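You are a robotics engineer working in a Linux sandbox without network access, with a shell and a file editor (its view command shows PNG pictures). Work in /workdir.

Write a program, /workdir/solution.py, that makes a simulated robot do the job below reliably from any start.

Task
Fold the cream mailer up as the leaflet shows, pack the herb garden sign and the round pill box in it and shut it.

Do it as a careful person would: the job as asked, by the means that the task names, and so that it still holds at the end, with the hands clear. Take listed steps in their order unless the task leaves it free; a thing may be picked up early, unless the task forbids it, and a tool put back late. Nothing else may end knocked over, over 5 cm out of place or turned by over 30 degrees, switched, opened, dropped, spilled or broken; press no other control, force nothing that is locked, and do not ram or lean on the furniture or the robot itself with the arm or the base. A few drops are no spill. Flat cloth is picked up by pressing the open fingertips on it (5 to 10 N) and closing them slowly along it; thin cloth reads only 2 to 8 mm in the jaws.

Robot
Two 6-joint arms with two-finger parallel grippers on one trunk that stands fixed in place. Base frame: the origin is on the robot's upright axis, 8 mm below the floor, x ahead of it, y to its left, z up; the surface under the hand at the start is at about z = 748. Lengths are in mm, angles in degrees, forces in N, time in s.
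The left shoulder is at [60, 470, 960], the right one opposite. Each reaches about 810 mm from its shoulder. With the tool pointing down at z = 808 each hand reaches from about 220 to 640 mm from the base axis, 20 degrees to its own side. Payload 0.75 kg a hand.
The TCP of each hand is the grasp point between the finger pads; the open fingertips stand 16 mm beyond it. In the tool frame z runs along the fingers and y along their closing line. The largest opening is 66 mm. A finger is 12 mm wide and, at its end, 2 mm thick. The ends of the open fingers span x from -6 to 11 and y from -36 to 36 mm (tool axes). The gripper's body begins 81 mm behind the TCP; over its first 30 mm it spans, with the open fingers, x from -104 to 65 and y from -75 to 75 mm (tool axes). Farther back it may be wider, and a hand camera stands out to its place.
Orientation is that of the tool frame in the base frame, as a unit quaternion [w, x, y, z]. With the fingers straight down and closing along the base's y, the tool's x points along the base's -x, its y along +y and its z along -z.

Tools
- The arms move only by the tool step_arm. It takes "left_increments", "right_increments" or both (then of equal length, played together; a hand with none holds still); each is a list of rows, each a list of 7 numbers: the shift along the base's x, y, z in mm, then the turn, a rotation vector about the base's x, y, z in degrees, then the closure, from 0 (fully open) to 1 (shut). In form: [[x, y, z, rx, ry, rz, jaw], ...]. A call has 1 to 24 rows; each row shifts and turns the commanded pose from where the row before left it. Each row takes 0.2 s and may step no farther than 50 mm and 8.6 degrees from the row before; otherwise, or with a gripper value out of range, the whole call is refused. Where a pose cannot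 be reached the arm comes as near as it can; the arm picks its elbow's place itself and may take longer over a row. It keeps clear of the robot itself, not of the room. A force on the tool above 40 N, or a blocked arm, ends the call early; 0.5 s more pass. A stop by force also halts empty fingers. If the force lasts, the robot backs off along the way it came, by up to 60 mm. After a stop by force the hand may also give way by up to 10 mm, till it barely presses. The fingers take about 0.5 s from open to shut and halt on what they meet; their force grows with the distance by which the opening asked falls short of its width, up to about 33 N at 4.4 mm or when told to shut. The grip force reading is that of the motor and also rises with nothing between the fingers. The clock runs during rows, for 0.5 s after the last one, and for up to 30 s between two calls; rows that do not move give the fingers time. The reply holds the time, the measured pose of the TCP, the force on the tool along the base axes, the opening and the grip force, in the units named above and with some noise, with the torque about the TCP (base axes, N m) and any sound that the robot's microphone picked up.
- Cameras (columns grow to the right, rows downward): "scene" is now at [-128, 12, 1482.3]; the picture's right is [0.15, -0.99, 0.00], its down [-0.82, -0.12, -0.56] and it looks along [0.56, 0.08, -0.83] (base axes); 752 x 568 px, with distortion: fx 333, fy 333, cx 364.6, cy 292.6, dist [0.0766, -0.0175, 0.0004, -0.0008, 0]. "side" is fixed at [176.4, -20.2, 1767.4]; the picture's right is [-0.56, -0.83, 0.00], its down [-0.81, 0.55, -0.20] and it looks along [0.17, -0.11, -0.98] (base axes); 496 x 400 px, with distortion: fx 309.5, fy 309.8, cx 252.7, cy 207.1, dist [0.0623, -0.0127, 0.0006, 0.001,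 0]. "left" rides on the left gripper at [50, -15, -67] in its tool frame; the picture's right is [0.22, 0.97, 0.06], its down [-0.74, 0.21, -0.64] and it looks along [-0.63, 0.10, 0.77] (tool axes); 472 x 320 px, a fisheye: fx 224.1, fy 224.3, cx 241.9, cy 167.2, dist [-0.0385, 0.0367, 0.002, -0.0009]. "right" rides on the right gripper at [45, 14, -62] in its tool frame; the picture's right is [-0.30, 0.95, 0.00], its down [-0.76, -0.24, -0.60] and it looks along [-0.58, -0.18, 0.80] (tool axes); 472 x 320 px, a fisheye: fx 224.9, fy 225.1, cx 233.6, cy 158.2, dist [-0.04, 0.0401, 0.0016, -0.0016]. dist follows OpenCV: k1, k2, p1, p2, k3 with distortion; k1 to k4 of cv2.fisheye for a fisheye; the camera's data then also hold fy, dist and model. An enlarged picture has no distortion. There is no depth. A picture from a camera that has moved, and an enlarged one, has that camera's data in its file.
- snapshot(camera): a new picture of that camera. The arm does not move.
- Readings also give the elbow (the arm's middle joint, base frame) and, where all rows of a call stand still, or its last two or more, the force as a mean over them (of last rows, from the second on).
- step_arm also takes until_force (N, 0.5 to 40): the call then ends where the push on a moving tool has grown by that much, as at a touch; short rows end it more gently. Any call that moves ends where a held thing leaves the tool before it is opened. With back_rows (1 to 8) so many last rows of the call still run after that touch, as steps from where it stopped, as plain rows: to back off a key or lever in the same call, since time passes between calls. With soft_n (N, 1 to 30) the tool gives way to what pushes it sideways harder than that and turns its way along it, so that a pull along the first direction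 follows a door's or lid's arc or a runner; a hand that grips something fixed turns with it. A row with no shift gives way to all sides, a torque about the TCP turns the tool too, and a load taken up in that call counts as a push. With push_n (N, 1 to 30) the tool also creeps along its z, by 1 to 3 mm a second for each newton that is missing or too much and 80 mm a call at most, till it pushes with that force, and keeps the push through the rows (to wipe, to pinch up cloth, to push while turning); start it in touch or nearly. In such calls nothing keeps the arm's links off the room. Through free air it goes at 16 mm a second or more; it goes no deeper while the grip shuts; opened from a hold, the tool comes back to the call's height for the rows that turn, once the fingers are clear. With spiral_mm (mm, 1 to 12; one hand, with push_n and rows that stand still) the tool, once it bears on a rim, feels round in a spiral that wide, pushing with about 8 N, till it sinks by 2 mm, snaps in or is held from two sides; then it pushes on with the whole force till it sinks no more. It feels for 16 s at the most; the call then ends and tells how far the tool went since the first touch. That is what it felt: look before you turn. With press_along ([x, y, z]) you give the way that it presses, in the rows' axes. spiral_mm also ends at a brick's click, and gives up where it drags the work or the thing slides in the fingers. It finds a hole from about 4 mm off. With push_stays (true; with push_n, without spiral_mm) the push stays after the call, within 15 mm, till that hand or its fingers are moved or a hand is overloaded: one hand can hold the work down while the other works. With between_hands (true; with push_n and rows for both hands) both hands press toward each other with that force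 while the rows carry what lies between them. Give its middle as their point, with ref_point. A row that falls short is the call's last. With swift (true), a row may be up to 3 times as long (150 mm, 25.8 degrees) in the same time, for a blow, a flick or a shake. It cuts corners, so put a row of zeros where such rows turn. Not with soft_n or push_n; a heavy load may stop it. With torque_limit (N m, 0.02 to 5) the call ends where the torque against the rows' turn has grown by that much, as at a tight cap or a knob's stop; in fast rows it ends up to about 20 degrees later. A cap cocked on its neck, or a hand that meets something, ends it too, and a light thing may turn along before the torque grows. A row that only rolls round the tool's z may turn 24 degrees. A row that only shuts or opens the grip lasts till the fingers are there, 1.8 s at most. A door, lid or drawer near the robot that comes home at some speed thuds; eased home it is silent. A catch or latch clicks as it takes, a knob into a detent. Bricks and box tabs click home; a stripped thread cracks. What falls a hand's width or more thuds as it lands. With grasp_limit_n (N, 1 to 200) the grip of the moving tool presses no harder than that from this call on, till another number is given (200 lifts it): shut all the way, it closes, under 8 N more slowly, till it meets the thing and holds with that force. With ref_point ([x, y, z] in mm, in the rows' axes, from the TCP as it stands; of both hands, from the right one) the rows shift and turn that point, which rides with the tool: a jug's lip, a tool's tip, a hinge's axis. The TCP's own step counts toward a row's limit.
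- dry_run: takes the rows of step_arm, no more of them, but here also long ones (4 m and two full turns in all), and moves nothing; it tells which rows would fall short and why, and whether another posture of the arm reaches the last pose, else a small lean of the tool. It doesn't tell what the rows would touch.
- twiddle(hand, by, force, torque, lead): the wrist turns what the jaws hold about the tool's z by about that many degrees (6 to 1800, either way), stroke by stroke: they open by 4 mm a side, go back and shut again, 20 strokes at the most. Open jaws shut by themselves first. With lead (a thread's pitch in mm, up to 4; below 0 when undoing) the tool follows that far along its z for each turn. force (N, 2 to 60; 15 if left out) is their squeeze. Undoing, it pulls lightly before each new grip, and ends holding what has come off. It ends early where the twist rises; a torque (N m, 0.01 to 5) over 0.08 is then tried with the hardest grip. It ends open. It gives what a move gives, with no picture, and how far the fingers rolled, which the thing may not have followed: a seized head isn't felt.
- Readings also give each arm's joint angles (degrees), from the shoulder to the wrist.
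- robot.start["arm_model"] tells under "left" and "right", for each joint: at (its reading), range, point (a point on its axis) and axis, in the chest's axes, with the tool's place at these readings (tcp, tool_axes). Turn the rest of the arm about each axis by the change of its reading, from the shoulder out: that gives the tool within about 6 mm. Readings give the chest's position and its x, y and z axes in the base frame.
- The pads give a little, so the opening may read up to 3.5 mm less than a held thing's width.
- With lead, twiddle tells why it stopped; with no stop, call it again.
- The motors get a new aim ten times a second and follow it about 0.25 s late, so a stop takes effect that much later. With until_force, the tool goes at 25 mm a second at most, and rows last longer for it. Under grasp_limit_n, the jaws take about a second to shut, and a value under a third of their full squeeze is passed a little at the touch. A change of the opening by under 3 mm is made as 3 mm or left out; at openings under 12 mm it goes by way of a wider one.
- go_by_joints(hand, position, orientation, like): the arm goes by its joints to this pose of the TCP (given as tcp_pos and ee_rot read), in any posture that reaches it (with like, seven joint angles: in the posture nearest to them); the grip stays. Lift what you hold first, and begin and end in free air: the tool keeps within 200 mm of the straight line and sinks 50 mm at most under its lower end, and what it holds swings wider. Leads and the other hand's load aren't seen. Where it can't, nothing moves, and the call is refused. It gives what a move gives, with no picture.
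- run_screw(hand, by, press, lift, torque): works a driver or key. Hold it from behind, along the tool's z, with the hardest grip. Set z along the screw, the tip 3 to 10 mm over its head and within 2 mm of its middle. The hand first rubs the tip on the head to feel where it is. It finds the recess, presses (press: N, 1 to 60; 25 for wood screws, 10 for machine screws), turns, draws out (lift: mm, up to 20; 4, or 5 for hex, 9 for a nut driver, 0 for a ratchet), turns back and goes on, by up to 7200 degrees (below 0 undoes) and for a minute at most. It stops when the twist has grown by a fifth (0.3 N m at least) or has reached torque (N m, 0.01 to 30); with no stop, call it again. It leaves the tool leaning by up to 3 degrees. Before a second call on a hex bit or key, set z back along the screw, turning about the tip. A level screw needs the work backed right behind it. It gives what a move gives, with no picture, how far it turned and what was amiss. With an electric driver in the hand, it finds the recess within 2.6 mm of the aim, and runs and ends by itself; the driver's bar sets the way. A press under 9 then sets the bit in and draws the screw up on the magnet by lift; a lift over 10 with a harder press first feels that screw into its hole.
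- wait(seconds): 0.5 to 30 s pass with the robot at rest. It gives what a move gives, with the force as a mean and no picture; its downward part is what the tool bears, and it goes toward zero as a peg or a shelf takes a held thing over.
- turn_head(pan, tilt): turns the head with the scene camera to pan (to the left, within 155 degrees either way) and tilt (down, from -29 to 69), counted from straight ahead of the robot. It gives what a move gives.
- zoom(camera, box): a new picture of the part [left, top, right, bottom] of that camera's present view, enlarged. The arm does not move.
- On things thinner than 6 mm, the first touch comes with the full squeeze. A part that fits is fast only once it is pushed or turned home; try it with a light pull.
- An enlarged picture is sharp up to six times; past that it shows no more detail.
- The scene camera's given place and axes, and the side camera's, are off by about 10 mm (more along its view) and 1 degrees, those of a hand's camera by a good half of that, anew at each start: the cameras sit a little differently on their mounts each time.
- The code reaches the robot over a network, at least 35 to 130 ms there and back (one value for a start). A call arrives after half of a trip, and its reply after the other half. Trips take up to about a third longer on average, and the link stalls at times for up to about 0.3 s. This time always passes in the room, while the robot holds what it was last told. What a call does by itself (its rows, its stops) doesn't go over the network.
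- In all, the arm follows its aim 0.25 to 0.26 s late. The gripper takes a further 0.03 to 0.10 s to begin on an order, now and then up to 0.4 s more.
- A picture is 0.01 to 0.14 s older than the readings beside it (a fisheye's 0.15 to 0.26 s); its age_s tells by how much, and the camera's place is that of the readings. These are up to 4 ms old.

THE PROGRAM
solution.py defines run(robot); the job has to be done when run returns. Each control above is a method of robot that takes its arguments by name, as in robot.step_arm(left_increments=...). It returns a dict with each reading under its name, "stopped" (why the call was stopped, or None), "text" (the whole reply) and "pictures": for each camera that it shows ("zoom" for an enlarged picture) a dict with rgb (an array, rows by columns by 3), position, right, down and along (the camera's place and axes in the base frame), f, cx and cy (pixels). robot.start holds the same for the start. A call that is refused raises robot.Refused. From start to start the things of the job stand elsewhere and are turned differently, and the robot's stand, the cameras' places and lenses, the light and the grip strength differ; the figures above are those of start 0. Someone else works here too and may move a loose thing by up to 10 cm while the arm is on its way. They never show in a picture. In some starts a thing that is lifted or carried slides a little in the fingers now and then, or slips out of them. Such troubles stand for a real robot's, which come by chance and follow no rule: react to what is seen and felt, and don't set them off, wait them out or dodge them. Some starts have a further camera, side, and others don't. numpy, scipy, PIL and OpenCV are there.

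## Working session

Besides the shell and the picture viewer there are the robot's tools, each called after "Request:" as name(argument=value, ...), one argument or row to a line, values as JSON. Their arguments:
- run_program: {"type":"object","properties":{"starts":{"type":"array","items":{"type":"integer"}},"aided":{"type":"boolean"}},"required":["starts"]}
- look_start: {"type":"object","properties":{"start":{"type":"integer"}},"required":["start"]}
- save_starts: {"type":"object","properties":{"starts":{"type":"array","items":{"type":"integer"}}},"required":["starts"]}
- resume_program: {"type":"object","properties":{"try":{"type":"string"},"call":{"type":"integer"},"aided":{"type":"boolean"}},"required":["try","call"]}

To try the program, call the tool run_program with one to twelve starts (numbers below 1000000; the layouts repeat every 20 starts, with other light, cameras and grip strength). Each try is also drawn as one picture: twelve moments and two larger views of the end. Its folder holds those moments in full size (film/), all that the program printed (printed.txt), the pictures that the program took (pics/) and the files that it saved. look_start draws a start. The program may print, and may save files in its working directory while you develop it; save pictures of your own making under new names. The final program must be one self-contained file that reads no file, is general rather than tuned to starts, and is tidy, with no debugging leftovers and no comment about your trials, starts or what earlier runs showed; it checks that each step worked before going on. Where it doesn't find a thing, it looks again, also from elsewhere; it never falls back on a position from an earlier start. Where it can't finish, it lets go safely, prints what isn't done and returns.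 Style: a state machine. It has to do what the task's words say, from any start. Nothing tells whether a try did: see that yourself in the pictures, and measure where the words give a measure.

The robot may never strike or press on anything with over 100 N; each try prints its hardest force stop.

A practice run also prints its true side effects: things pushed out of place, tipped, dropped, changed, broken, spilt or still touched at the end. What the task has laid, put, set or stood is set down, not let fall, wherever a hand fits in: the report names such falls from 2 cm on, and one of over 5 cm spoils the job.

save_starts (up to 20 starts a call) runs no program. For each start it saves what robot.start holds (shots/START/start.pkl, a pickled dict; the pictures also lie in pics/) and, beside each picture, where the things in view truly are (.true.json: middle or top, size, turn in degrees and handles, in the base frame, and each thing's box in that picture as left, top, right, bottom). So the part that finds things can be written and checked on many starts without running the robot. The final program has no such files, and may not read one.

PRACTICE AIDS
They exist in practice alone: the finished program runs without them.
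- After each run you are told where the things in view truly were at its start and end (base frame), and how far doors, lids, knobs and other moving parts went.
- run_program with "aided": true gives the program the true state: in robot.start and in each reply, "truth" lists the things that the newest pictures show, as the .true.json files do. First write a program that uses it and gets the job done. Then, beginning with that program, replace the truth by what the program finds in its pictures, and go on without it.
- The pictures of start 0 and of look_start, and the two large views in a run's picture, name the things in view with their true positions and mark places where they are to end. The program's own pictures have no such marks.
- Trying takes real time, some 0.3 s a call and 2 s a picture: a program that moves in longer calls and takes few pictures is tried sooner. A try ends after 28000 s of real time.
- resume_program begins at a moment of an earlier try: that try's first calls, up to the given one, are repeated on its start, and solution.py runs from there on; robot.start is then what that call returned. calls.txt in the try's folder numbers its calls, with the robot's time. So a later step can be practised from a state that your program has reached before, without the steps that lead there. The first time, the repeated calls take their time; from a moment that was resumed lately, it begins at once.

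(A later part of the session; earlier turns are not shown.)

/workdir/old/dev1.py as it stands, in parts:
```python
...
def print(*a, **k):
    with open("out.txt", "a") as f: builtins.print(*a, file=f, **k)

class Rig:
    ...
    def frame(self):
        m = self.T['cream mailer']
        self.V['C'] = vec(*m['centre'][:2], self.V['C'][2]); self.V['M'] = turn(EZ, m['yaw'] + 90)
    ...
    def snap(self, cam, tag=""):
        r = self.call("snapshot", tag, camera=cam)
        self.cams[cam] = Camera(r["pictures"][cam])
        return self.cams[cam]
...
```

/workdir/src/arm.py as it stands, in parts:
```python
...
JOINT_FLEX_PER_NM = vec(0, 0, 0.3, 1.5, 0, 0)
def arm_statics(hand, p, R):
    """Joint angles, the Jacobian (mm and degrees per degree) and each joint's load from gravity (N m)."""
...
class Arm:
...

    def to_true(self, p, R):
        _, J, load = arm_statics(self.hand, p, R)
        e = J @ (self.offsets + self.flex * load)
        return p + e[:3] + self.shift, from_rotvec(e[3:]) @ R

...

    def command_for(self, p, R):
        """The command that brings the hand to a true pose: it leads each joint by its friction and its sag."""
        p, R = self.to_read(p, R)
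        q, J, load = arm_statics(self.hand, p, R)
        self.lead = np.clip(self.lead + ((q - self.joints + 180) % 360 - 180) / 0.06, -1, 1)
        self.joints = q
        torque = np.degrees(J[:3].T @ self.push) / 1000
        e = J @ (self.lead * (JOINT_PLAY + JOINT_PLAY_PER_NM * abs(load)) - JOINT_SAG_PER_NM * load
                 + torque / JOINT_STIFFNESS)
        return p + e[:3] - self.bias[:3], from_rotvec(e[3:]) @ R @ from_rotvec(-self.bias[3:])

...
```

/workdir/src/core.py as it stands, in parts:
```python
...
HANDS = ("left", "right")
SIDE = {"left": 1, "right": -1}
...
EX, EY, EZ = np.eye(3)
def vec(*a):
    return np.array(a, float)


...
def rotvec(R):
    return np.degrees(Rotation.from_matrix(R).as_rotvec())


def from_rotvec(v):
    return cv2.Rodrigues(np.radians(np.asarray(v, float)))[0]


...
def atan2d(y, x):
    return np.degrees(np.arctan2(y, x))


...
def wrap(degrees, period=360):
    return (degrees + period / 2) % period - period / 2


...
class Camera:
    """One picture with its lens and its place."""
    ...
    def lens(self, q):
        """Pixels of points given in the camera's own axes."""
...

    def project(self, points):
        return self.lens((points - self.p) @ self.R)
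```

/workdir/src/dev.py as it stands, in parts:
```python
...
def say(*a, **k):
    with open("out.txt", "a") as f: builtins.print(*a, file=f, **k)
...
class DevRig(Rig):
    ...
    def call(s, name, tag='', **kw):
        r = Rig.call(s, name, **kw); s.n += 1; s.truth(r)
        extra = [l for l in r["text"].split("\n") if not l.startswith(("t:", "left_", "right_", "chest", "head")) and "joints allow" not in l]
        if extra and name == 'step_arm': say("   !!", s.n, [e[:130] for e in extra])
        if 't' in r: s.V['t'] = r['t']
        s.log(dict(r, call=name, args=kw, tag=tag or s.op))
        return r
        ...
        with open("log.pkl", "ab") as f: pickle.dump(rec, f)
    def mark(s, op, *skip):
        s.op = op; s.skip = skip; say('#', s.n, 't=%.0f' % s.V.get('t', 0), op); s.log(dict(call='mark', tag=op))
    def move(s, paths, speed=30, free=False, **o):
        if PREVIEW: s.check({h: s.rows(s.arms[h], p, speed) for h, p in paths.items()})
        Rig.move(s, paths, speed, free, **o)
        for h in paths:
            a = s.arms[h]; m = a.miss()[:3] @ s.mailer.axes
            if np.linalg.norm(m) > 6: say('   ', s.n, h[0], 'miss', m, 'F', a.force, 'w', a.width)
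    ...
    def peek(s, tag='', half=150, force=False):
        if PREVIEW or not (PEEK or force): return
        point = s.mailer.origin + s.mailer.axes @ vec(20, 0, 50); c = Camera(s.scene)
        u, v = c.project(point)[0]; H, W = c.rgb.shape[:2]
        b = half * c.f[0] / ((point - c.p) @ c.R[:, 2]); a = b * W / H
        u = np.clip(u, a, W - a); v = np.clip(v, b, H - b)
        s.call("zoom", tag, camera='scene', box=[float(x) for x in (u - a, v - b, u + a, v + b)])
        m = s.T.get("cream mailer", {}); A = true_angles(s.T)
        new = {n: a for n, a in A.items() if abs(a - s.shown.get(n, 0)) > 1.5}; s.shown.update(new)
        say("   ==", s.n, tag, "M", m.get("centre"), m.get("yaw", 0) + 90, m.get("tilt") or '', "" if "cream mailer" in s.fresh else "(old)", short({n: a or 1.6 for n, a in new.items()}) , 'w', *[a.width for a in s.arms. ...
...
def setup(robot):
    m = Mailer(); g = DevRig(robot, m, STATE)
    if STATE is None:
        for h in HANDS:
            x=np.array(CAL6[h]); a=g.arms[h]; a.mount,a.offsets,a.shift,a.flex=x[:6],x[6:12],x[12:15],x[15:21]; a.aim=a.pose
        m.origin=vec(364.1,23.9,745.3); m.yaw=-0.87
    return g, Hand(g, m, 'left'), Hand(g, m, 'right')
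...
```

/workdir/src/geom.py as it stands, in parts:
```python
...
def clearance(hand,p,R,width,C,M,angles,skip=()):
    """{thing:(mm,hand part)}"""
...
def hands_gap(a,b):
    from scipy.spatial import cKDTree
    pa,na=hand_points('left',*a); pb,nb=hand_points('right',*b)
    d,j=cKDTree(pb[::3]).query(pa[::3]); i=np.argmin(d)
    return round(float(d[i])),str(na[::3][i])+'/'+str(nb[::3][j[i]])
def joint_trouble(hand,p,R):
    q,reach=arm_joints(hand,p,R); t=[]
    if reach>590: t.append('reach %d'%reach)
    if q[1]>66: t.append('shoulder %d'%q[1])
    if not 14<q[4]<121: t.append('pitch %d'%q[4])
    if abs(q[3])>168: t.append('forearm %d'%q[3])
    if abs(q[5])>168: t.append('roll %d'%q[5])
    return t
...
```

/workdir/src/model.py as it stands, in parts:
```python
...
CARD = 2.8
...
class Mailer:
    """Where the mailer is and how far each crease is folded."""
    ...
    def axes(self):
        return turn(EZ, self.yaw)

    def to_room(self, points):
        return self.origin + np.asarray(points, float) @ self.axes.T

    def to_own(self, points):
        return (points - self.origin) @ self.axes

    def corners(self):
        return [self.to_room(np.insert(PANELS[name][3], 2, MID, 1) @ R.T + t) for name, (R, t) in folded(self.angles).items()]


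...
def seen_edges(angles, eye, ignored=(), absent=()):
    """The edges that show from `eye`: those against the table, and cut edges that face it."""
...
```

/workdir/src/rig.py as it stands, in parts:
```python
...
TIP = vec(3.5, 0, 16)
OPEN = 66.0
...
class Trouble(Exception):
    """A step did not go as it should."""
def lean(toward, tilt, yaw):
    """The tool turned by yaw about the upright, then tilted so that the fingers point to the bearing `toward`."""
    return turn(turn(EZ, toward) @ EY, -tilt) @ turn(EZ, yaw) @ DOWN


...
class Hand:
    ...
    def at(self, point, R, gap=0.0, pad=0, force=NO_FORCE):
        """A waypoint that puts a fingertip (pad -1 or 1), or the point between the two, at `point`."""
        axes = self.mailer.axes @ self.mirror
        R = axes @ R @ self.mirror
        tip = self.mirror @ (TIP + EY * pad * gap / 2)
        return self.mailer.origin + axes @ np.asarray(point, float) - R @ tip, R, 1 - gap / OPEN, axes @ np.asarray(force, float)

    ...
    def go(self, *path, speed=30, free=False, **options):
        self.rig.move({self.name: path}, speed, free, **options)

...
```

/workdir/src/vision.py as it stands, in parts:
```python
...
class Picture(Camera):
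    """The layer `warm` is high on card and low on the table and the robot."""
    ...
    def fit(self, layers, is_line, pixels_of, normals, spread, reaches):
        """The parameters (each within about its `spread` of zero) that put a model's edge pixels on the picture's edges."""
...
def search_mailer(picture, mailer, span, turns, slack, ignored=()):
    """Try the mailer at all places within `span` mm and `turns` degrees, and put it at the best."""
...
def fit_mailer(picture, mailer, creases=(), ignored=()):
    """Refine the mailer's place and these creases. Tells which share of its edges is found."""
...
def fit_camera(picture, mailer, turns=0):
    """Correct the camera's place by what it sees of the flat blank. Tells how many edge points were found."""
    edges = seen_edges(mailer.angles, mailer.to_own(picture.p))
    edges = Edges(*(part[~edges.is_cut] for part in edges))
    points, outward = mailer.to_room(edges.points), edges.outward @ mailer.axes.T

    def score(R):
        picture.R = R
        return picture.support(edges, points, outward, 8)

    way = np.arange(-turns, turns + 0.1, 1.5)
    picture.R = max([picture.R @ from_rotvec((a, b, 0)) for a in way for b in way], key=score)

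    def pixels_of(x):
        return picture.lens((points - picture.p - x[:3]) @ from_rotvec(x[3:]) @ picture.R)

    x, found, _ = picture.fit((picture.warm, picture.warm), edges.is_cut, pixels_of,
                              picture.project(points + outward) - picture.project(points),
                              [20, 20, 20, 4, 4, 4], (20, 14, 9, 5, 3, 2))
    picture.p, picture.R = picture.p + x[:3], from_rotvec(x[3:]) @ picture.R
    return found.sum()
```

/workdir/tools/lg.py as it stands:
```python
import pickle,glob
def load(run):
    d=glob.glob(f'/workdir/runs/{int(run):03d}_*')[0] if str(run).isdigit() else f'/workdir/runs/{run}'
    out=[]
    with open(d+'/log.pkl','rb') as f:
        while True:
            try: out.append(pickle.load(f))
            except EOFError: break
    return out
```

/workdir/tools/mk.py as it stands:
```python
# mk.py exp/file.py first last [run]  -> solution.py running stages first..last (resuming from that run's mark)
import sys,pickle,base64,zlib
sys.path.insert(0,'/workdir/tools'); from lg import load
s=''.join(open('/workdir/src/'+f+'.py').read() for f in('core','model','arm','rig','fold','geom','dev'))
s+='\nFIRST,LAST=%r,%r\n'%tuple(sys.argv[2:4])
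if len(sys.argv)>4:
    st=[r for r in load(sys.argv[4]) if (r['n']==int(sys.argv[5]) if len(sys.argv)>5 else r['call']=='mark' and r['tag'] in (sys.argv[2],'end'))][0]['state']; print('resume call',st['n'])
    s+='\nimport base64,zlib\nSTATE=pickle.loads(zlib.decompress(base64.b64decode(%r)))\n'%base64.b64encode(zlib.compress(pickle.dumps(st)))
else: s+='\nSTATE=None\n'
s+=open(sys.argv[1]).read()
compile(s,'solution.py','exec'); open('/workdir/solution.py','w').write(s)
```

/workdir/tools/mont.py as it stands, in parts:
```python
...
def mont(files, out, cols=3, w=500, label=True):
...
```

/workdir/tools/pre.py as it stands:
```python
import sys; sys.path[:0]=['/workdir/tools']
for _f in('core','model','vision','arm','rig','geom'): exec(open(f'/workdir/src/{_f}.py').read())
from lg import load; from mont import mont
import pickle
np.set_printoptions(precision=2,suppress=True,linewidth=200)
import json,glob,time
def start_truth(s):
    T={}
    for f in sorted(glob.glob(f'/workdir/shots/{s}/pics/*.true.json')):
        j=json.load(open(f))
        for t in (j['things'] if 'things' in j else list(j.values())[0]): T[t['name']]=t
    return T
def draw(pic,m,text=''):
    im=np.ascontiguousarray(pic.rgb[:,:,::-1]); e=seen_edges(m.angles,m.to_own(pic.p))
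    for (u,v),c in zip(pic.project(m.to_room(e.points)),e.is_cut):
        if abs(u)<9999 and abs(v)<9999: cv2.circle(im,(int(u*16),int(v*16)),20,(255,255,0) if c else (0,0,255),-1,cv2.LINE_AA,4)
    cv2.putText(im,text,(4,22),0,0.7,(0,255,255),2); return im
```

View /workdir/tmp/m.png

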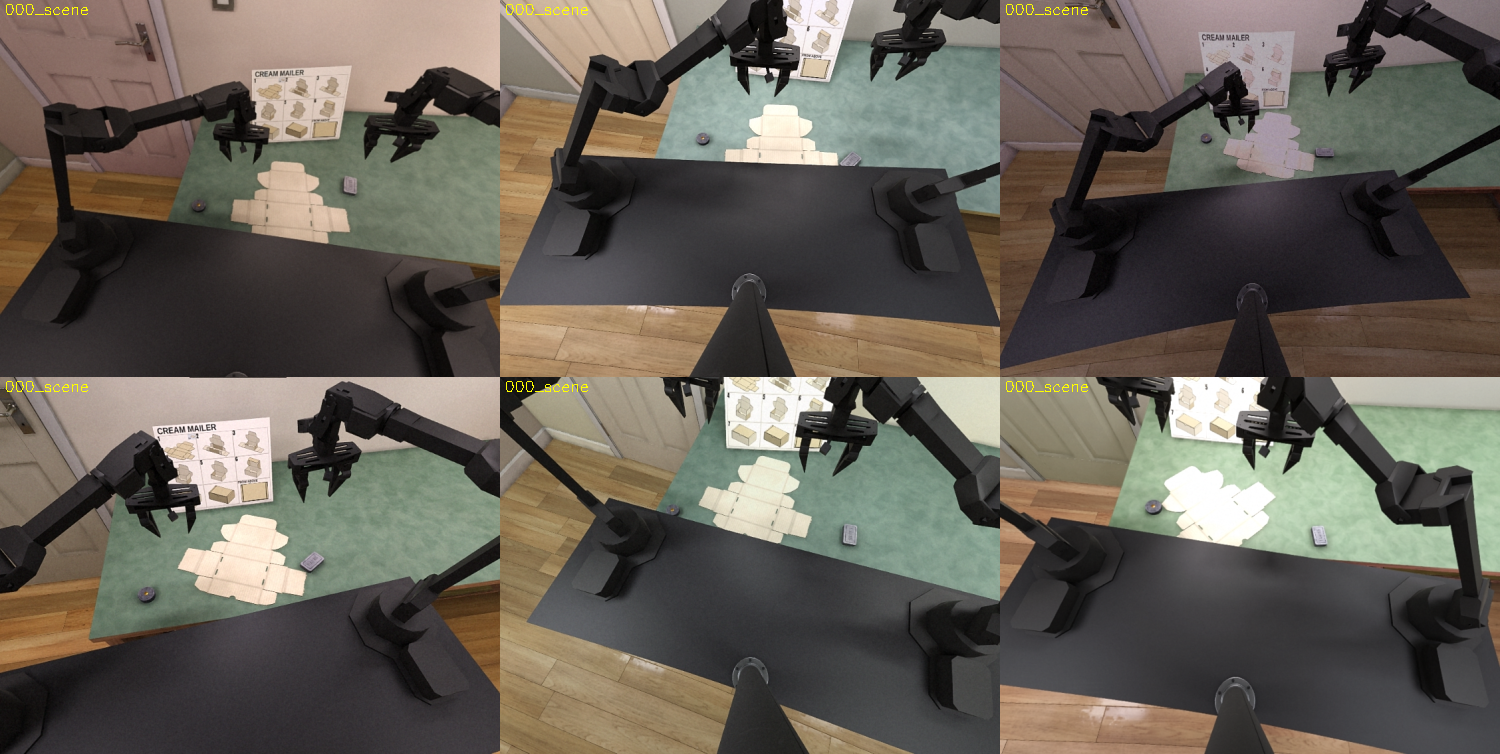

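```bash
cd /workdir && sed -i "s/('core','model','arm','rig','fold','geom','dev')/('core','model','vision','arm','rig','fold','geom','dev')/" tools/mk.py && sed -i 's/u, v = c.project(point)\[0\]/u, v = c.project(point)/; s/m = Mailer(); g/m = Mailer((340,0,742)); g/' src/dev.py && cat > tmp/t2.py <<'E'
exec(open('/workdir/tools/pre.py').read())
np.set_printoptions(precision=1)
out=pickle.load(open('tmp/cal.pkl','rb'))
print(out.keys(), out['005_start6'][0].keys())
L=load('005_start6'); m=Mailer((364.1,23.9,745.3),-0.87); ims=[]
for r in L:
    for k,p in (r.get('pictures') or {}).items():
        if k=='right' and r['tag']=='cal':
            pic=Picture(p); p0,R0=pic.p,pic.R; t0=time.time(); n=fit_camera(pic,m,9)
            d=min(out['005_start6'],key=lambda d:np.linalg.norm(d['p0']-p0))
            z=d['R'][:,2]
            print(r['n'],m.to_own(d['p']+d['R']@TIP),'az %.0f tilt %.0f'%(atan2d(z[1],z[0]),np.degrees(np.arccos(-z[2]))),'yaw %.0f'%atan2d(-d['R'][1,0],-d['R'][0,0]),n,d['inl'],pic.p-d['pc'],rotvec(pic.R@d['Rc'].T),round(time.time()-t0,2))
            ims.append(draw(pic,m,str(r['n'])))
mont(ims[:12],'/workdir/tmp/m.png',4,380)
print([k for k in L[3].keys()])
E
python3 tmp/t2.py
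```

```text
dict_keys(['005_start6', '005_start16', '005_start3']) dict_keys(['h', 'n', 'tag', 'Rc', 'pc', 'R0', 'p0', 'inl', 'res', 'p', 'R', 'q', 'F', 'T', 'cmd'])
83 [-33.2 -30.4  65.6] az 56 tilt 15 yaw 67 184 285 [ 0.4 -0.3 -0.8] [0. 0. 0.] 0.04
97 [ 124.4 -133.3  109.6] az 88 tilt 28 yaw 121 239 344 [ 0.4 -0.8 -1.3] [ 0.1  0.1 -0. ] 0.03
99 [ 68.4 -82.5  46.3] az 66 tilt 11 yaw -0 146 201 [-0.1  0.5 -0.3] [-0.1  0.1 -0.1] 0.04
101 [  34.6 -132.9   60.3] az 86 tilt 26 yaw 1 172 255 [ 0.3  0.2 -0.5] [0.  0.1 0. ] 0.03
103 [-16.3 -65.3  61.2] az 96 tilt 18 yaw 127 158 227 [-1.2 -0.2 -2.1] [ 0.2 -0.1 -0.1] 0.03
117 [  62.7 -116.7   77.6] az 57 tilt 17 yaw 123 241 334 [-0.7 -0.6 -1.3] [ 0.1 -0.1 -0.1] 0.04
119 [ 78.  -67.4  56.7] az 135 tilt 1 yaw 26 143 201 [-0.3  0.6 -0.3] [-0.1 -0.  -0. ] 0.04
121 [126.6 -33.2  99.5] az 76 tilt 39 yaw 74 179 243 [ 0.6 -1.  -1.1] [ 0.2 -0.   0.1] 0.03
123 [  14.5 -130.7   37. ] az 66 tilt 18 yaw 51 169 237 [-0.1 -0.1 -0. ] [-0.1  0.1 -0.1] 0.03
137 [ -35.9 -167.9   85. ] az 88 tilt 26 yaw 70 204 302 [ 0.3 -0.9 -1. ] [0. 0. 0.] 0.03
139 [-43.6 -26.7  98. ] az 85 tilt 6 yaw 122 164 216 [-0.6 -0.6 -1.5] [ 0.2 -0.1 -0.1] 0.03
141 [-27.6 -80.7  46.8] az 81 tilt 13 yaw 1 184 282 [ 0.1  0.4 -0.4] [-0.   0.1 -0.1] 0.03
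143 [-39.3 -24.1  55.2] az 71 tilt 21 yaw 125 157 210 [-0.6 -0.1 -1.1] [ 0.1 -0.1 -0.1] 0.03
157 [ 118.8 -127.5  101.6] az 89 tilt 47 yaw -12 161 203 [ 0.2  0.1 -0.5] [ 0.   0.1 -0.1] 0.04
['stopped', 'text', 'taken', 'truth', 'pictures', 'call', 'tag', 'n', 'cmd', 'reading']
```

View /workdir/tmp/m.png

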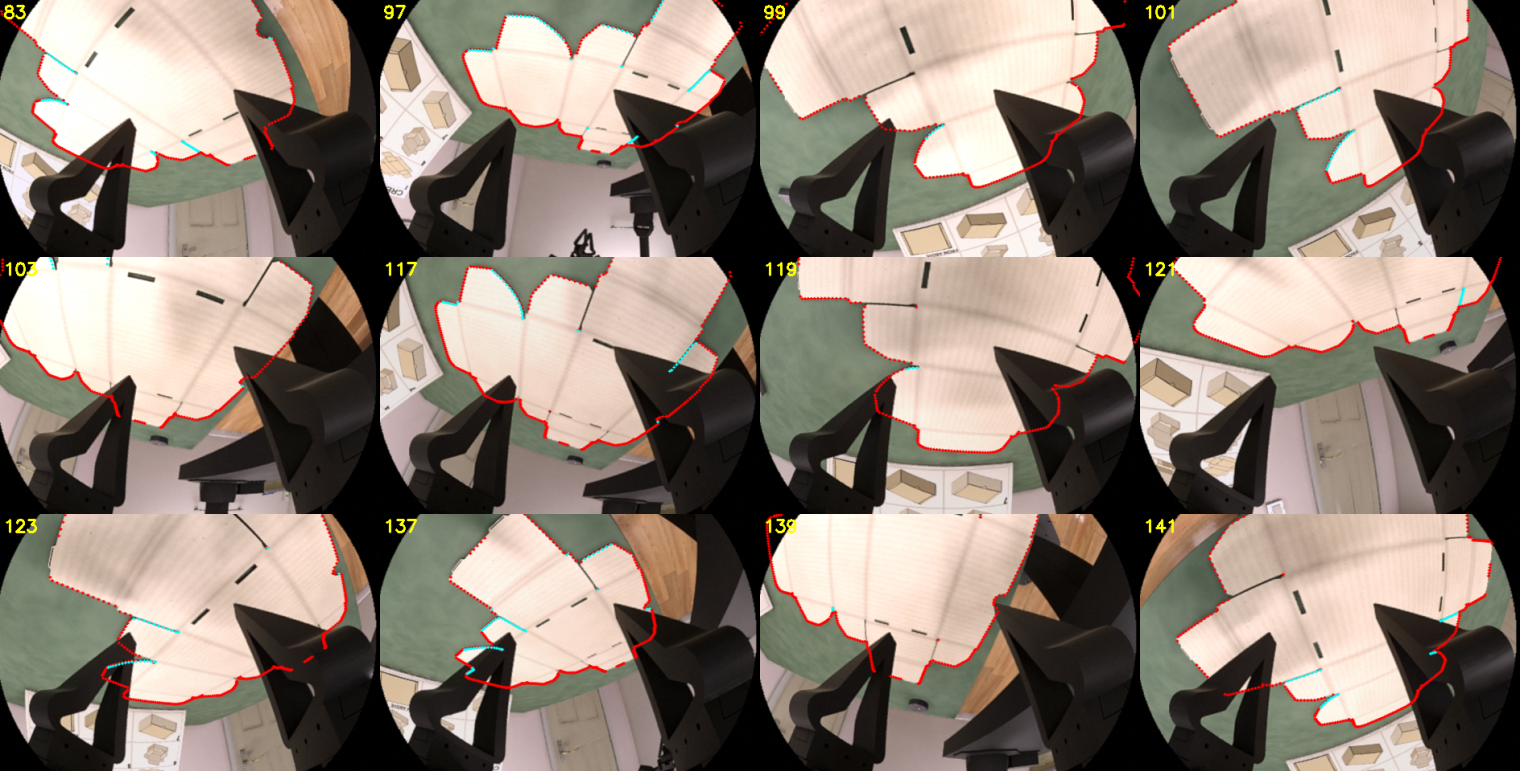

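```bash
cd /workdir && cat > tmp/t3.py <<'E'
exec(open('/workdir/tools/pre.py').read())
L=load('005_start6'); m=Mailer((364.1,23.9,745.3),-0.87); ims=[]
for n,boxes in ((123,[(150,20),(250,130)]),(97,[(110,20),(130,115)])):
  for r in L:
    if r['n']==n and 'right' in (r.get('pictures') or {}):
        pic=Picture(r['pictures']['right']); fit_camera(pic,m,9); e=seen_edges(m.angles,m.to_own(pic.p))
        for u,v in boxes:
          for lay in (pic.rgb[:,:,::-1],cv2.cvtColor(np.clip((pic.warm-4)*40,0,255).astype(np.uint8),cv2.COLOR_GRAY2BGR)):
            im=cv2.resize(np.ascontiguousarray(lay[v:v+60,u:u+80]),None,fx=5,fy=5,interpolation=cv2.INTER_CUBIC)
            for p,c in zip(pic.project(m.to_room(e.points)),e.is_cut):
                cv2.circle(im,tuple(np.int32((p-(u,v)+.5)*5)),1,(255,255,0) if c else (0,0,255),-1)
            ims.append(im)
mont(ims,'/workdir/tmp/m.png',4,400)
E
python3 tmp/t3.py
```

```text
(no output)
```

View /workdir/tmp/m.png

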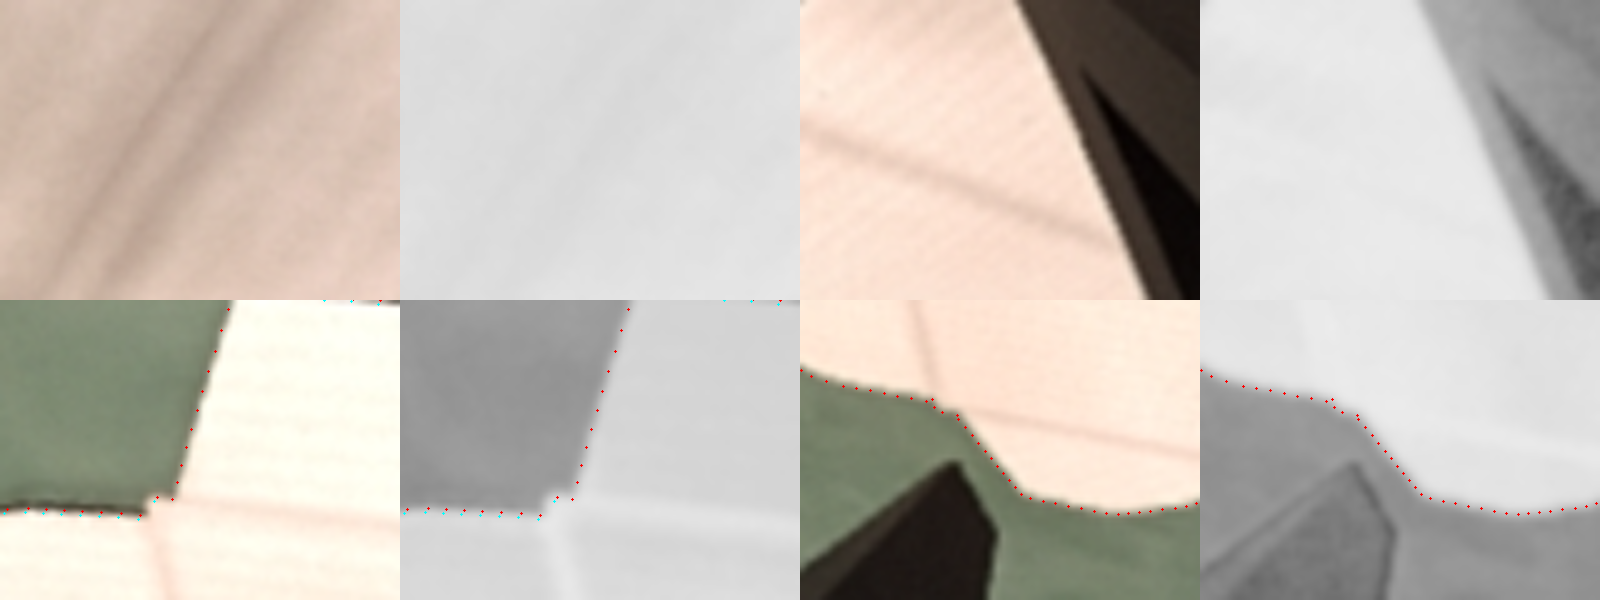

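```bash
cd /workdir && python3 - <<'E'
s=open('src/vision.py').read()
s=s.replace("""    points, outward = mailer.to_room(edges.points), edges.outward @ mailer.axes.T

    def score(R):""","""    points = mailer.to_room(edges.points * (1, 1, 0) + EZ * CARD)
    outward = edges.outward @ mailer.axes.T

    def score(R):""")
s=s.replace("picture.fit((picture.warm, picture.warm), edges.is_cut,","picture.fit([np.exp(picture.blue) / 50] * 2, edges.is_cut,")
open('src/vision.py','w').write(s)
E
python3 tmp/t2.py | cut -c1-120; cat tmp/pnp.py | head -60
```

```text
dict_keys(['005_start6', '005_start16', '005_start3']) dict_keys(['h', 'n', 'tag', 'Rc', 'pc', 'R0', 'p0', 'inl', 'res',
83 [-33.2 -30.4  65.6] az 56 tilt 15 yaw 67 183 285 [-0.2  0.3  0.5] [-0.   0.  -0.1] 0.03
97 [ 124.4 -133.3  109.6] az 88 tilt 28 yaw 121 249 344 [ 0.1 -0.5 -0.1] [ 0.1  0.  -0. ] 0.03
99 [ 68.4 -82.5  46.3] az 66 tilt 11 yaw -0 150 201 [-0.1  0.2  0.4] [-0. -0. -0.] 0.03
101 [  34.6 -132.9   60.3] az 86 tilt 26 yaw 1 172 255 [0.1 0.2 0.5] [-0.   0.1 -0. ] 0.03
103 [-16.3 -65.3  61.2] az 96 tilt 18 yaw 127 160 227 [ 0.   0.1 -0.3] [ 0.1 -0.   0.1] 0.03
117 [  62.7 -116.7   77.6] az 57 tilt 17 yaw 123 241 334 [ 0.1 -0.4  0.1] [0.1 0.  0. ] 0.03
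119 [ 78.  -67.4  56.7] az 135 tilt 1 yaw 26 141 201 [0.  0.8 0.5] [-0.1  0.  -0.1] 0.03
121 [126.6 -33.2  99.5] az 76 tilt 39 yaw 74 178 243 [ 0.6 -0.5 -0.5] [0.1 0.  0.1] 0.03
123 [  14.5 -130.7   37. ] az 66 tilt 18 yaw 51 167 237 [-0.1  0.1  0.2] [-0.  0. -0.] 0.03
137 [ -35.9 -167.9   85. ] az 88 tilt 26 yaw 70 210 302 [ 0.1 -0.3  0.1] [ 0.   0.1 -0. ] 0.03
139 [-43.6 -26.7  98. ] az 85 tilt 6 yaw 122 163 216 [-0.7 -1.2 -0.8] [ 0.3 -0.1 -0. ] 0.03
141 [-27.6 -80.7  46.8] az 81 tilt 13 yaw 1 185 282 [-0.1  0.4  0.6] [-0.1  0.1 -0. ] 0.03
143 [-39.3 -24.1  55.2] az 71 tilt 21 yaw 125 155 210 [-0.5 -0.7 -0.5] [ 0.1 -0.1 -0. ] 0.03
157 [ 118.8 -127.5  101.6] az 89 tilt 47 yaw -12 158 203 [ 0.5 -0.5  0.3] [ 0.1  0.1 -0. ] 0.03
['stopped', 'text', 'taken', 'truth', 'pictures', 'call', 'tag', 'n', 'cmd', 'reading']
import sys; sys.path[:0]=['/workdir/tools']
exec(open('/workdir/src/core.py').read()); exec(open('/workdir/src/model.py').read())
from lg import load; from mont import mont
import pickle
np.set_printoptions(precision=1,suppress=True,linewidth=200)
def match(cam,g,P,N,Rc,pc,rng,lo):
    uv=cam.lens((P-pc)@Rc); T=np.cross(EZ,N); t=cam.lens((P+T-pc)@Rc)-uv; n=cam.lens((P+N-pc)@Rc)-uv
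    t/=np.linalg.norm(t,axis=1,keepdims=True); m=np.c_[t[:,1],-t[:,0]]; m*=np.sign((m*n).sum(1))[:,None]
    H,W=g.shape; ok=(uv[:,0]>4)&(uv[:,0]<W-5)&(uv[:,1]>4)&(uv[:,1]<H-5)
    s=np.arange(-rng-3,rng+3.1,0.5); q=uv[:,None]+m[:,None]*s[None,:,None]
    prof=ndimage.map_coordinates(g,[q[...,1],q[...,0]],order=1,mode='nearest')
    d=prof[:,:-4]-prof[:,4:]; s2=s[2:-2]
    k=np.argmax(d[:,4:-4],1)+4; i=np.arange(len(k))
    a,b,c=d[i,k-1],d[i,k],d[i,k+1]; off=s2[k]+0.25*np.clip((a-c)/(a-2*b+c-1e-9),-1,1)
    ok&=(b>25)&(prof[i,k+8]>lo)&(prof[i,k-3]>0.7*np.percentile(g,98))
    return ok,uv+m*off[:,None],m
def pnp(cam,C,M,Rc,pc):
    g=cv2.GaussianBlur(cam.rgb[:,:,0].astype(np.float32),(0,0),0.7)
    P=C+RIM@M.T; N=RIM_NORMAL@M.T
    for rng,w in [(35,1),(25,1),(15,.5),(8,.1),(4,.02),(3,.02)]:
        ok,e,m=match(cam,g,P,N,Rc,pc,rng,35)
        def f(x): return np.r_[((cam.lens((P[ok]-pc-x[:3])@(from_rotvec(x[3:])@Rc))-e[ok])*m[ok]).sum(1),w*x[:3]*rng/3]
        r=least_squares(f,np.zeros(6),loss='cauchy',f_scale=rng/6); pc=pc+r.x[:3]; Rc=from_rotvec(r.x[3:])@Rc
    return Rc,pc,(abs(r.fun[:-3])<1).sum(),np.median(abs(r.fun[:-3]))
if __name__=='__main__':
  out={}
  for run in ['005_start6','005_start16','005_start3']:
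    L=load(run); T={t['name']:t for r in L for t in r.get('truth') or []}
    # precise pose from all pivots
    nm={'left inner wall':(0,186.1),'right inner wall':(0,-186.1),'left wall top':(0,152.7),'right wall top':(0,-152.7),'left outer wall':(0,119),'right outer wall':(0,-119),'back wall':(84.6,0),'front wall':(-84.4,0),'lid':(167.6,0),'left lid wing':(167.7,99.5),'right lid wing':(167.7,-99.5),'left back ear':(83,108.7),'right back ear':(83,-108.7),'left front ear':(-83,108.7),'right front ear':(-83,-108.7)}
    A=np.array([v for k,v in nm.items() if 'cream mailer '+k in T]); B=np.array([T['cream mailer '+k]['centre'][:2] for k in nm if 'cream mailer '+k in T])
    x=least_squares(lambda x:(A@turn(EZ,x[2])[:2,:2].T+x[:2]-B).ravel(),[300,0,0]).x
    m=T['cream mailer']; C=vec(x[0],x[1],(m['foot_top_z'][0]+m['foot_top_z'][1]+m['centre'][2])/3-1.4); M=turn(EZ,x[2]); print(run,C,x[2])
    D=[]; last={}
    for r in L:
        if not r.get('pictures'): continue
        k=list(r['pictures'])[0]; cam=Camera(r['pictures'][k])
        best=None
        for dR in [np.eye(3)]+([last[k]] if k in last else []):
            o=pnp(cam,C,M,cam.R@dR,cam.p)
            if best is None or o[2]>best[2]: best=o
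        Rc,pc,n,res=best
        if n>120: last[k]=cam.R.T@Rc
        if k=='zoom': print('scene',pc-cam.p,rotvec(Rc@cam.R.T),n,res); continue
        rd=r['reading']; D.append(dict(h=k,n=r['n'],tag=r['tag'],Rc=Rc,pc=pc,R0=cam.R,p0=cam.p,inl=n,res=res,p=np.array(rd[k+'_tcp_pos']),R=from_quat(rd[k+'_ee_rot']),q=np.array(rd[k+'_joint angles']),F=np.array(rd[k+'_contact_force']),T=np.array(rd[k+'_wrist_torque']),cmd=r['cmd'][k]))
        d=D[-1]
        if run.endswith('t6') and k=='left':
            dR=Rc@cam.R.T; pt=pc+dR@(d['p']-cam.p)
            print(k[0],r['n'],r['tag'],n,round(res,2),'true-read',pt-d['p'],rotvec(dR),'read-cmd',d['p']-d['cmd'][0])
    out[run]=D
  pickle.dump(out,open('/workdir/tmp/cal.pkl','wb'))
```

```bash
cd /workdir && python3 - <<'E'
s=open('src/arm.py').read()
s=s.replace("""    def to_true(self, p, R):
        _, J, load = arm_statics(self.hand, p, R)
        e""","""    def to_true(self, p, R, statics=None):
        _, J, load = statics or arm_statics(self.hand, p, R)
        e""")
s=s.replace("""    def command_for(self""","""    def camera_place(self, p, R, read, statics=None):
        \"\"\"Where the hand's camera truly is when it is given as (p, R) and the hand as `read`.\"\"\"
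        true_p, true_R = self.to_true(*read, statics)
        return true_p + true_R @ ((p - read[0]) @ read[1] + self.mount[:3]), true_R @ from_rotvec(self.mount[3:]) @ read[1].T @ R

    def command_for(self""")
open('src/arm.py','w').write(s)
s=open('src/core.py').read()
s=s.replace("""    def project(self, points):
        return self.lens((points - self.p) @ self.R)
""","""    def project(self, points):
        return self.lens((points - self.p) @ self.R)
""")
open('src/core.py','w').write(s)
E
cat > src/survey.py <<'E'


# ----------------------------------------------------------------------------
# The cameras, and their calibration and the arms' against the flat blank.
# ----------------------------------------------------------------------------

WORK_PLACE = vec(350, 0, 742)
WORK_AREA = np.array([(x, y, WORK_PLACE[2]) for x in (230, 760) for y in (-540, 540)])


class Eyes:
    def __init__(self, rig):
        self.rig = rig
        rig.call("turn_head", pan=0, tilt=55)
        self.scene = Camera(rig.call("snapshot", camera="scene")["pictures"]["scene"])

    def view(self, points, margin=0.0):
        """An enlarged picture from the head that holds these points."""
        pixels = self.scene.project(np.vstack([points + margin * way for way in (EX, -EX, EY, -EY)]))
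        whole = vec(*self.scene.rgb.shape[1::-1])
        half = whole / 2 * np.clip((np.ptp(pixels, axis=0) / whole).max(), 1 / 6, 1)
        middle = np.clip((pixels.min(0) + pixels.max(0)) / 2, half, whole - half)
        reply = self.rig.call("zoom", camera="scene", box=[*(middle - half).tolist(), *(middle + half).tolist()])
        picture = Picture(reply["pictures"]["zoom"])
        picture.p, picture.R = self.scene.p, self.scene.R
        return picture

    def from_hand(self, arm):
        picture = Picture(self.rig.call("snapshot", camera=arm.hand)["pictures"][arm.hand])
        picture.given = (picture.p, picture.R, arm.read, arm_statics(arm.hand, *arm.read))
        picture.p, picture.R = arm.camera_place(*picture.given)
        return picture


# The fingertips' place and the hand's lean for each calibration picture.
CALIBRATION_POSES = (((0, -230, 150), (90, 10, 90)), ((-40, -130, 120), (90, 10, 0)), ((0, -200, 80), (90, 20, 60)),
                     ((-40, -120, 50), (60, 10, 10)), ((130, -140, 50), (120, 15, 70)), ((20, -110, 70), (90, 48, 90)),
                     ((0, -230, 50), (90, 35, 100)), ((-50, -150, 40), (60, 12, 110)), ((70, -210, 50), (90, 6, 170)),
                     ((90, -110, 50), (0, 17, 180)))
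# How far off they may be: the camera's mount, the joints' zeros, the shoulder's place, the joints' flex.
ARM_SPREAD = np.repeat([8, 1, 4, 4, 0.7], [3, 3, 6, 3, 6])
BLANK_SPREAD = vec(30, 30, 20, 3)


def solve_arms(arms, mailer, sightings):
    """Fit the arms' errors and the blank's place to where the hands' cameras stood in the blank's frame."""
    place = np.r_[mailer.origin, mailer.yaw]

    def misfits(x):
        mailer.origin, (mailer.yaw,) = np.split(place + x[:4] * BLANK_SPREAD, [3])
        for arm, own in zip(arms, x[4:].reshape(2, -1)):
            arm.mount, arm.offsets, arm.shift, flex = np.split(own * ARM_SPREAD, [6, 12, 15])
            arm.flex = JOINT_FLEX_PER_NM + flex
        axes, rows = mailer.axes, [x]
        for arm, given, seen_p, seen_R in sightings:
            p, R = arm.camera_place(*given)
            rows += [mailer.origin + axes @ (seen_p + 100 * seen_R[:, 2]) - p - 100 * R[:, 2], 3 * rotvec(axes @ seen_R @ R.T)]
        return np.concatenate(rows)

    x = np.zeros(4 + 2 * len(ARM_SPREAD))
    for _ in range(3):
        rest = misfits(x)
        slopes = np.column_stack([(misfits(x + nudge) - rest) * 100 for nudge in np.eye(len(x)) / 100])
        x = x - np.linalg.lstsq(slopes, rest, rcond=None)[0]
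    return misfits(x)[len(x):]


def calibrate(rig, eyes, mailer):
    scene = mailer.to_own(eyes.scene.p), mailer.axes.T @ eyes.scene.R
    arms, sightings = list(rig.arms.values()), []
    for point, way in CALIBRATION_POSES:
        place = Mailer((WORK_PLACE[0], np.clip(mailer.origin[1] / 3, -40, 40), mailer.origin[2]))
        rig.move({name: [Hand(rig, place, name).at(point, lean(*way), OPEN)] * 2 for name in HANDS}, 40)
        for arm in arms:
            picture = eyes.from_hand(arm)
            found = fit_camera(picture, mailer, 9 if len(sightings) < 6 else 3)
            if found > 60:
                sightings.append((arm, picture.given, mailer.to_own(picture.p), mailer.axes.T @ picture.R))
            rig.note(arm.hand[0], found)
        misfits = solve_arms(arms, mailer, sightings)
        rig.note(mailer.origin, mailer.yaw, np.sqrt((misfits.reshape(-1, 6) ** 2).mean(0)), abs(misfits).max())
        eyes.scene.p, eyes.scene.R = mailer.to_room(scene[0]), mailer.axes @ scene[1]
        for arm in arms:
            arm.aim = arm.pose
        if abs(misfits).max(initial=0) > 6:
            raise Trouble("the hands' pictures of the blank disagree")
E
sed -i "s/'rig','fold'/'rig','survey','fold'/" tools/mk.py; sed -i "s/'rig','geom'/'rig','survey','geom'/" tools/pre.py
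python3 - <<'E'
s=open('/workdir/src/dev.py').read()
s=s.replace("    def mark(s, op","    def note(s, *a): say('    .', s.n, *[round(float(x), 2) if isinstance(x, (float, np.floating)) else x for x in a])\n    def mark(s, op")
open('/workdir/src/dev.py','w').write(s)
E
cat > exp/cal.py <<'E'

def run(robot):
    m=Mailer(WORK_PLACE); g=DevRig(robot,m,None)
    base=Mailer((0,0,0))
    def park(): g.move({h:[Hand(g,base,h).at((290,-400,980),lean(90,10,90),OPEN)] for h in HANDS},40)
    park()
    eyes=Eyes(g); pic=eyes.view(WORK_AREA)
    search_mailer(pic,m,240,180,12); search_mailer(pic,m,16,6,4); g.note(fit_mailer(pic,m),m.origin,m.yaw)
    pic=eyes.view(np.vstack(m.corners()),15); g.note(fit_camera(pic,m),pic.p-eyes.scene.p); eyes.scene.p,eyes.scene.R=pic.p,pic.R
    t0=time.process_time(); calibrate(g,eyes,m); g.note(time.process_time()-t0,g.T['cream mailer'])
    g.mark('items')
    g.move({h:[Hand(g,base,h).at((340,-250,880),lean(90,10,90),OPEN)] for h in HANDS},40)
    for n in ('herb garden sign','round pill box'):
        t=g.T[n]; h='left' if t['centre'][1]>0 else 'right'
        yaw=wrap(t['yaw']*-SIDE[h]-90,180)+90
        H=Hand(g,Mailer((*t['centre'][:2],m.origin[2])),h)
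        H.go(H.at((0,0,110),lean(90,5,yaw),OPEN),H.at((0,0,60),lean(90,5,yaw),OPEN),H.at((0,0,60),lean(90,5,yaw),OPEN)); eyes.from_hand(H.arm)
    g.mark('end')
E
python3 tools/mk.py exp/cal.py a b && cat > tmp/pv2.py <<'E'
exec(open('/workdir/tools/pre.py').read())
for y in (-40,0,40):
  place=Mailer((350,y,742))
  class G: arms={'left':None,'right':None}
  prev=None
  for point,way in CALIBRATION_POSES:
    S={h:Hand(G,place,h).at(point,lean(*way),OPEN)[:2] for h in HANDS}
    for s in ((0.25,.5,.75,1) if prev else (1,)):
        Q={h:(S[h] if not prev else (prev[h][0]+(S[h][0]-prev[h][0])*s,from_rotvec(rotvec(S[h][1]@prev[h][1].T)*s)@prev[h][1])) for h in HANDS}
        t=joint_trouble('right',*Q['right']); c=clearance('right',*Q['right'],66,place.origin,place.axes,{}); hg=hands_gap((*Q['left'],66),(*Q['right'],66))
        if t or hg[0]<40 or min(v[0] for v in c.values())<35: print(y,point,s,t,c,hg)
    prev=S
E
python3 tmp/pv2.py
```

```text
(no output)
```

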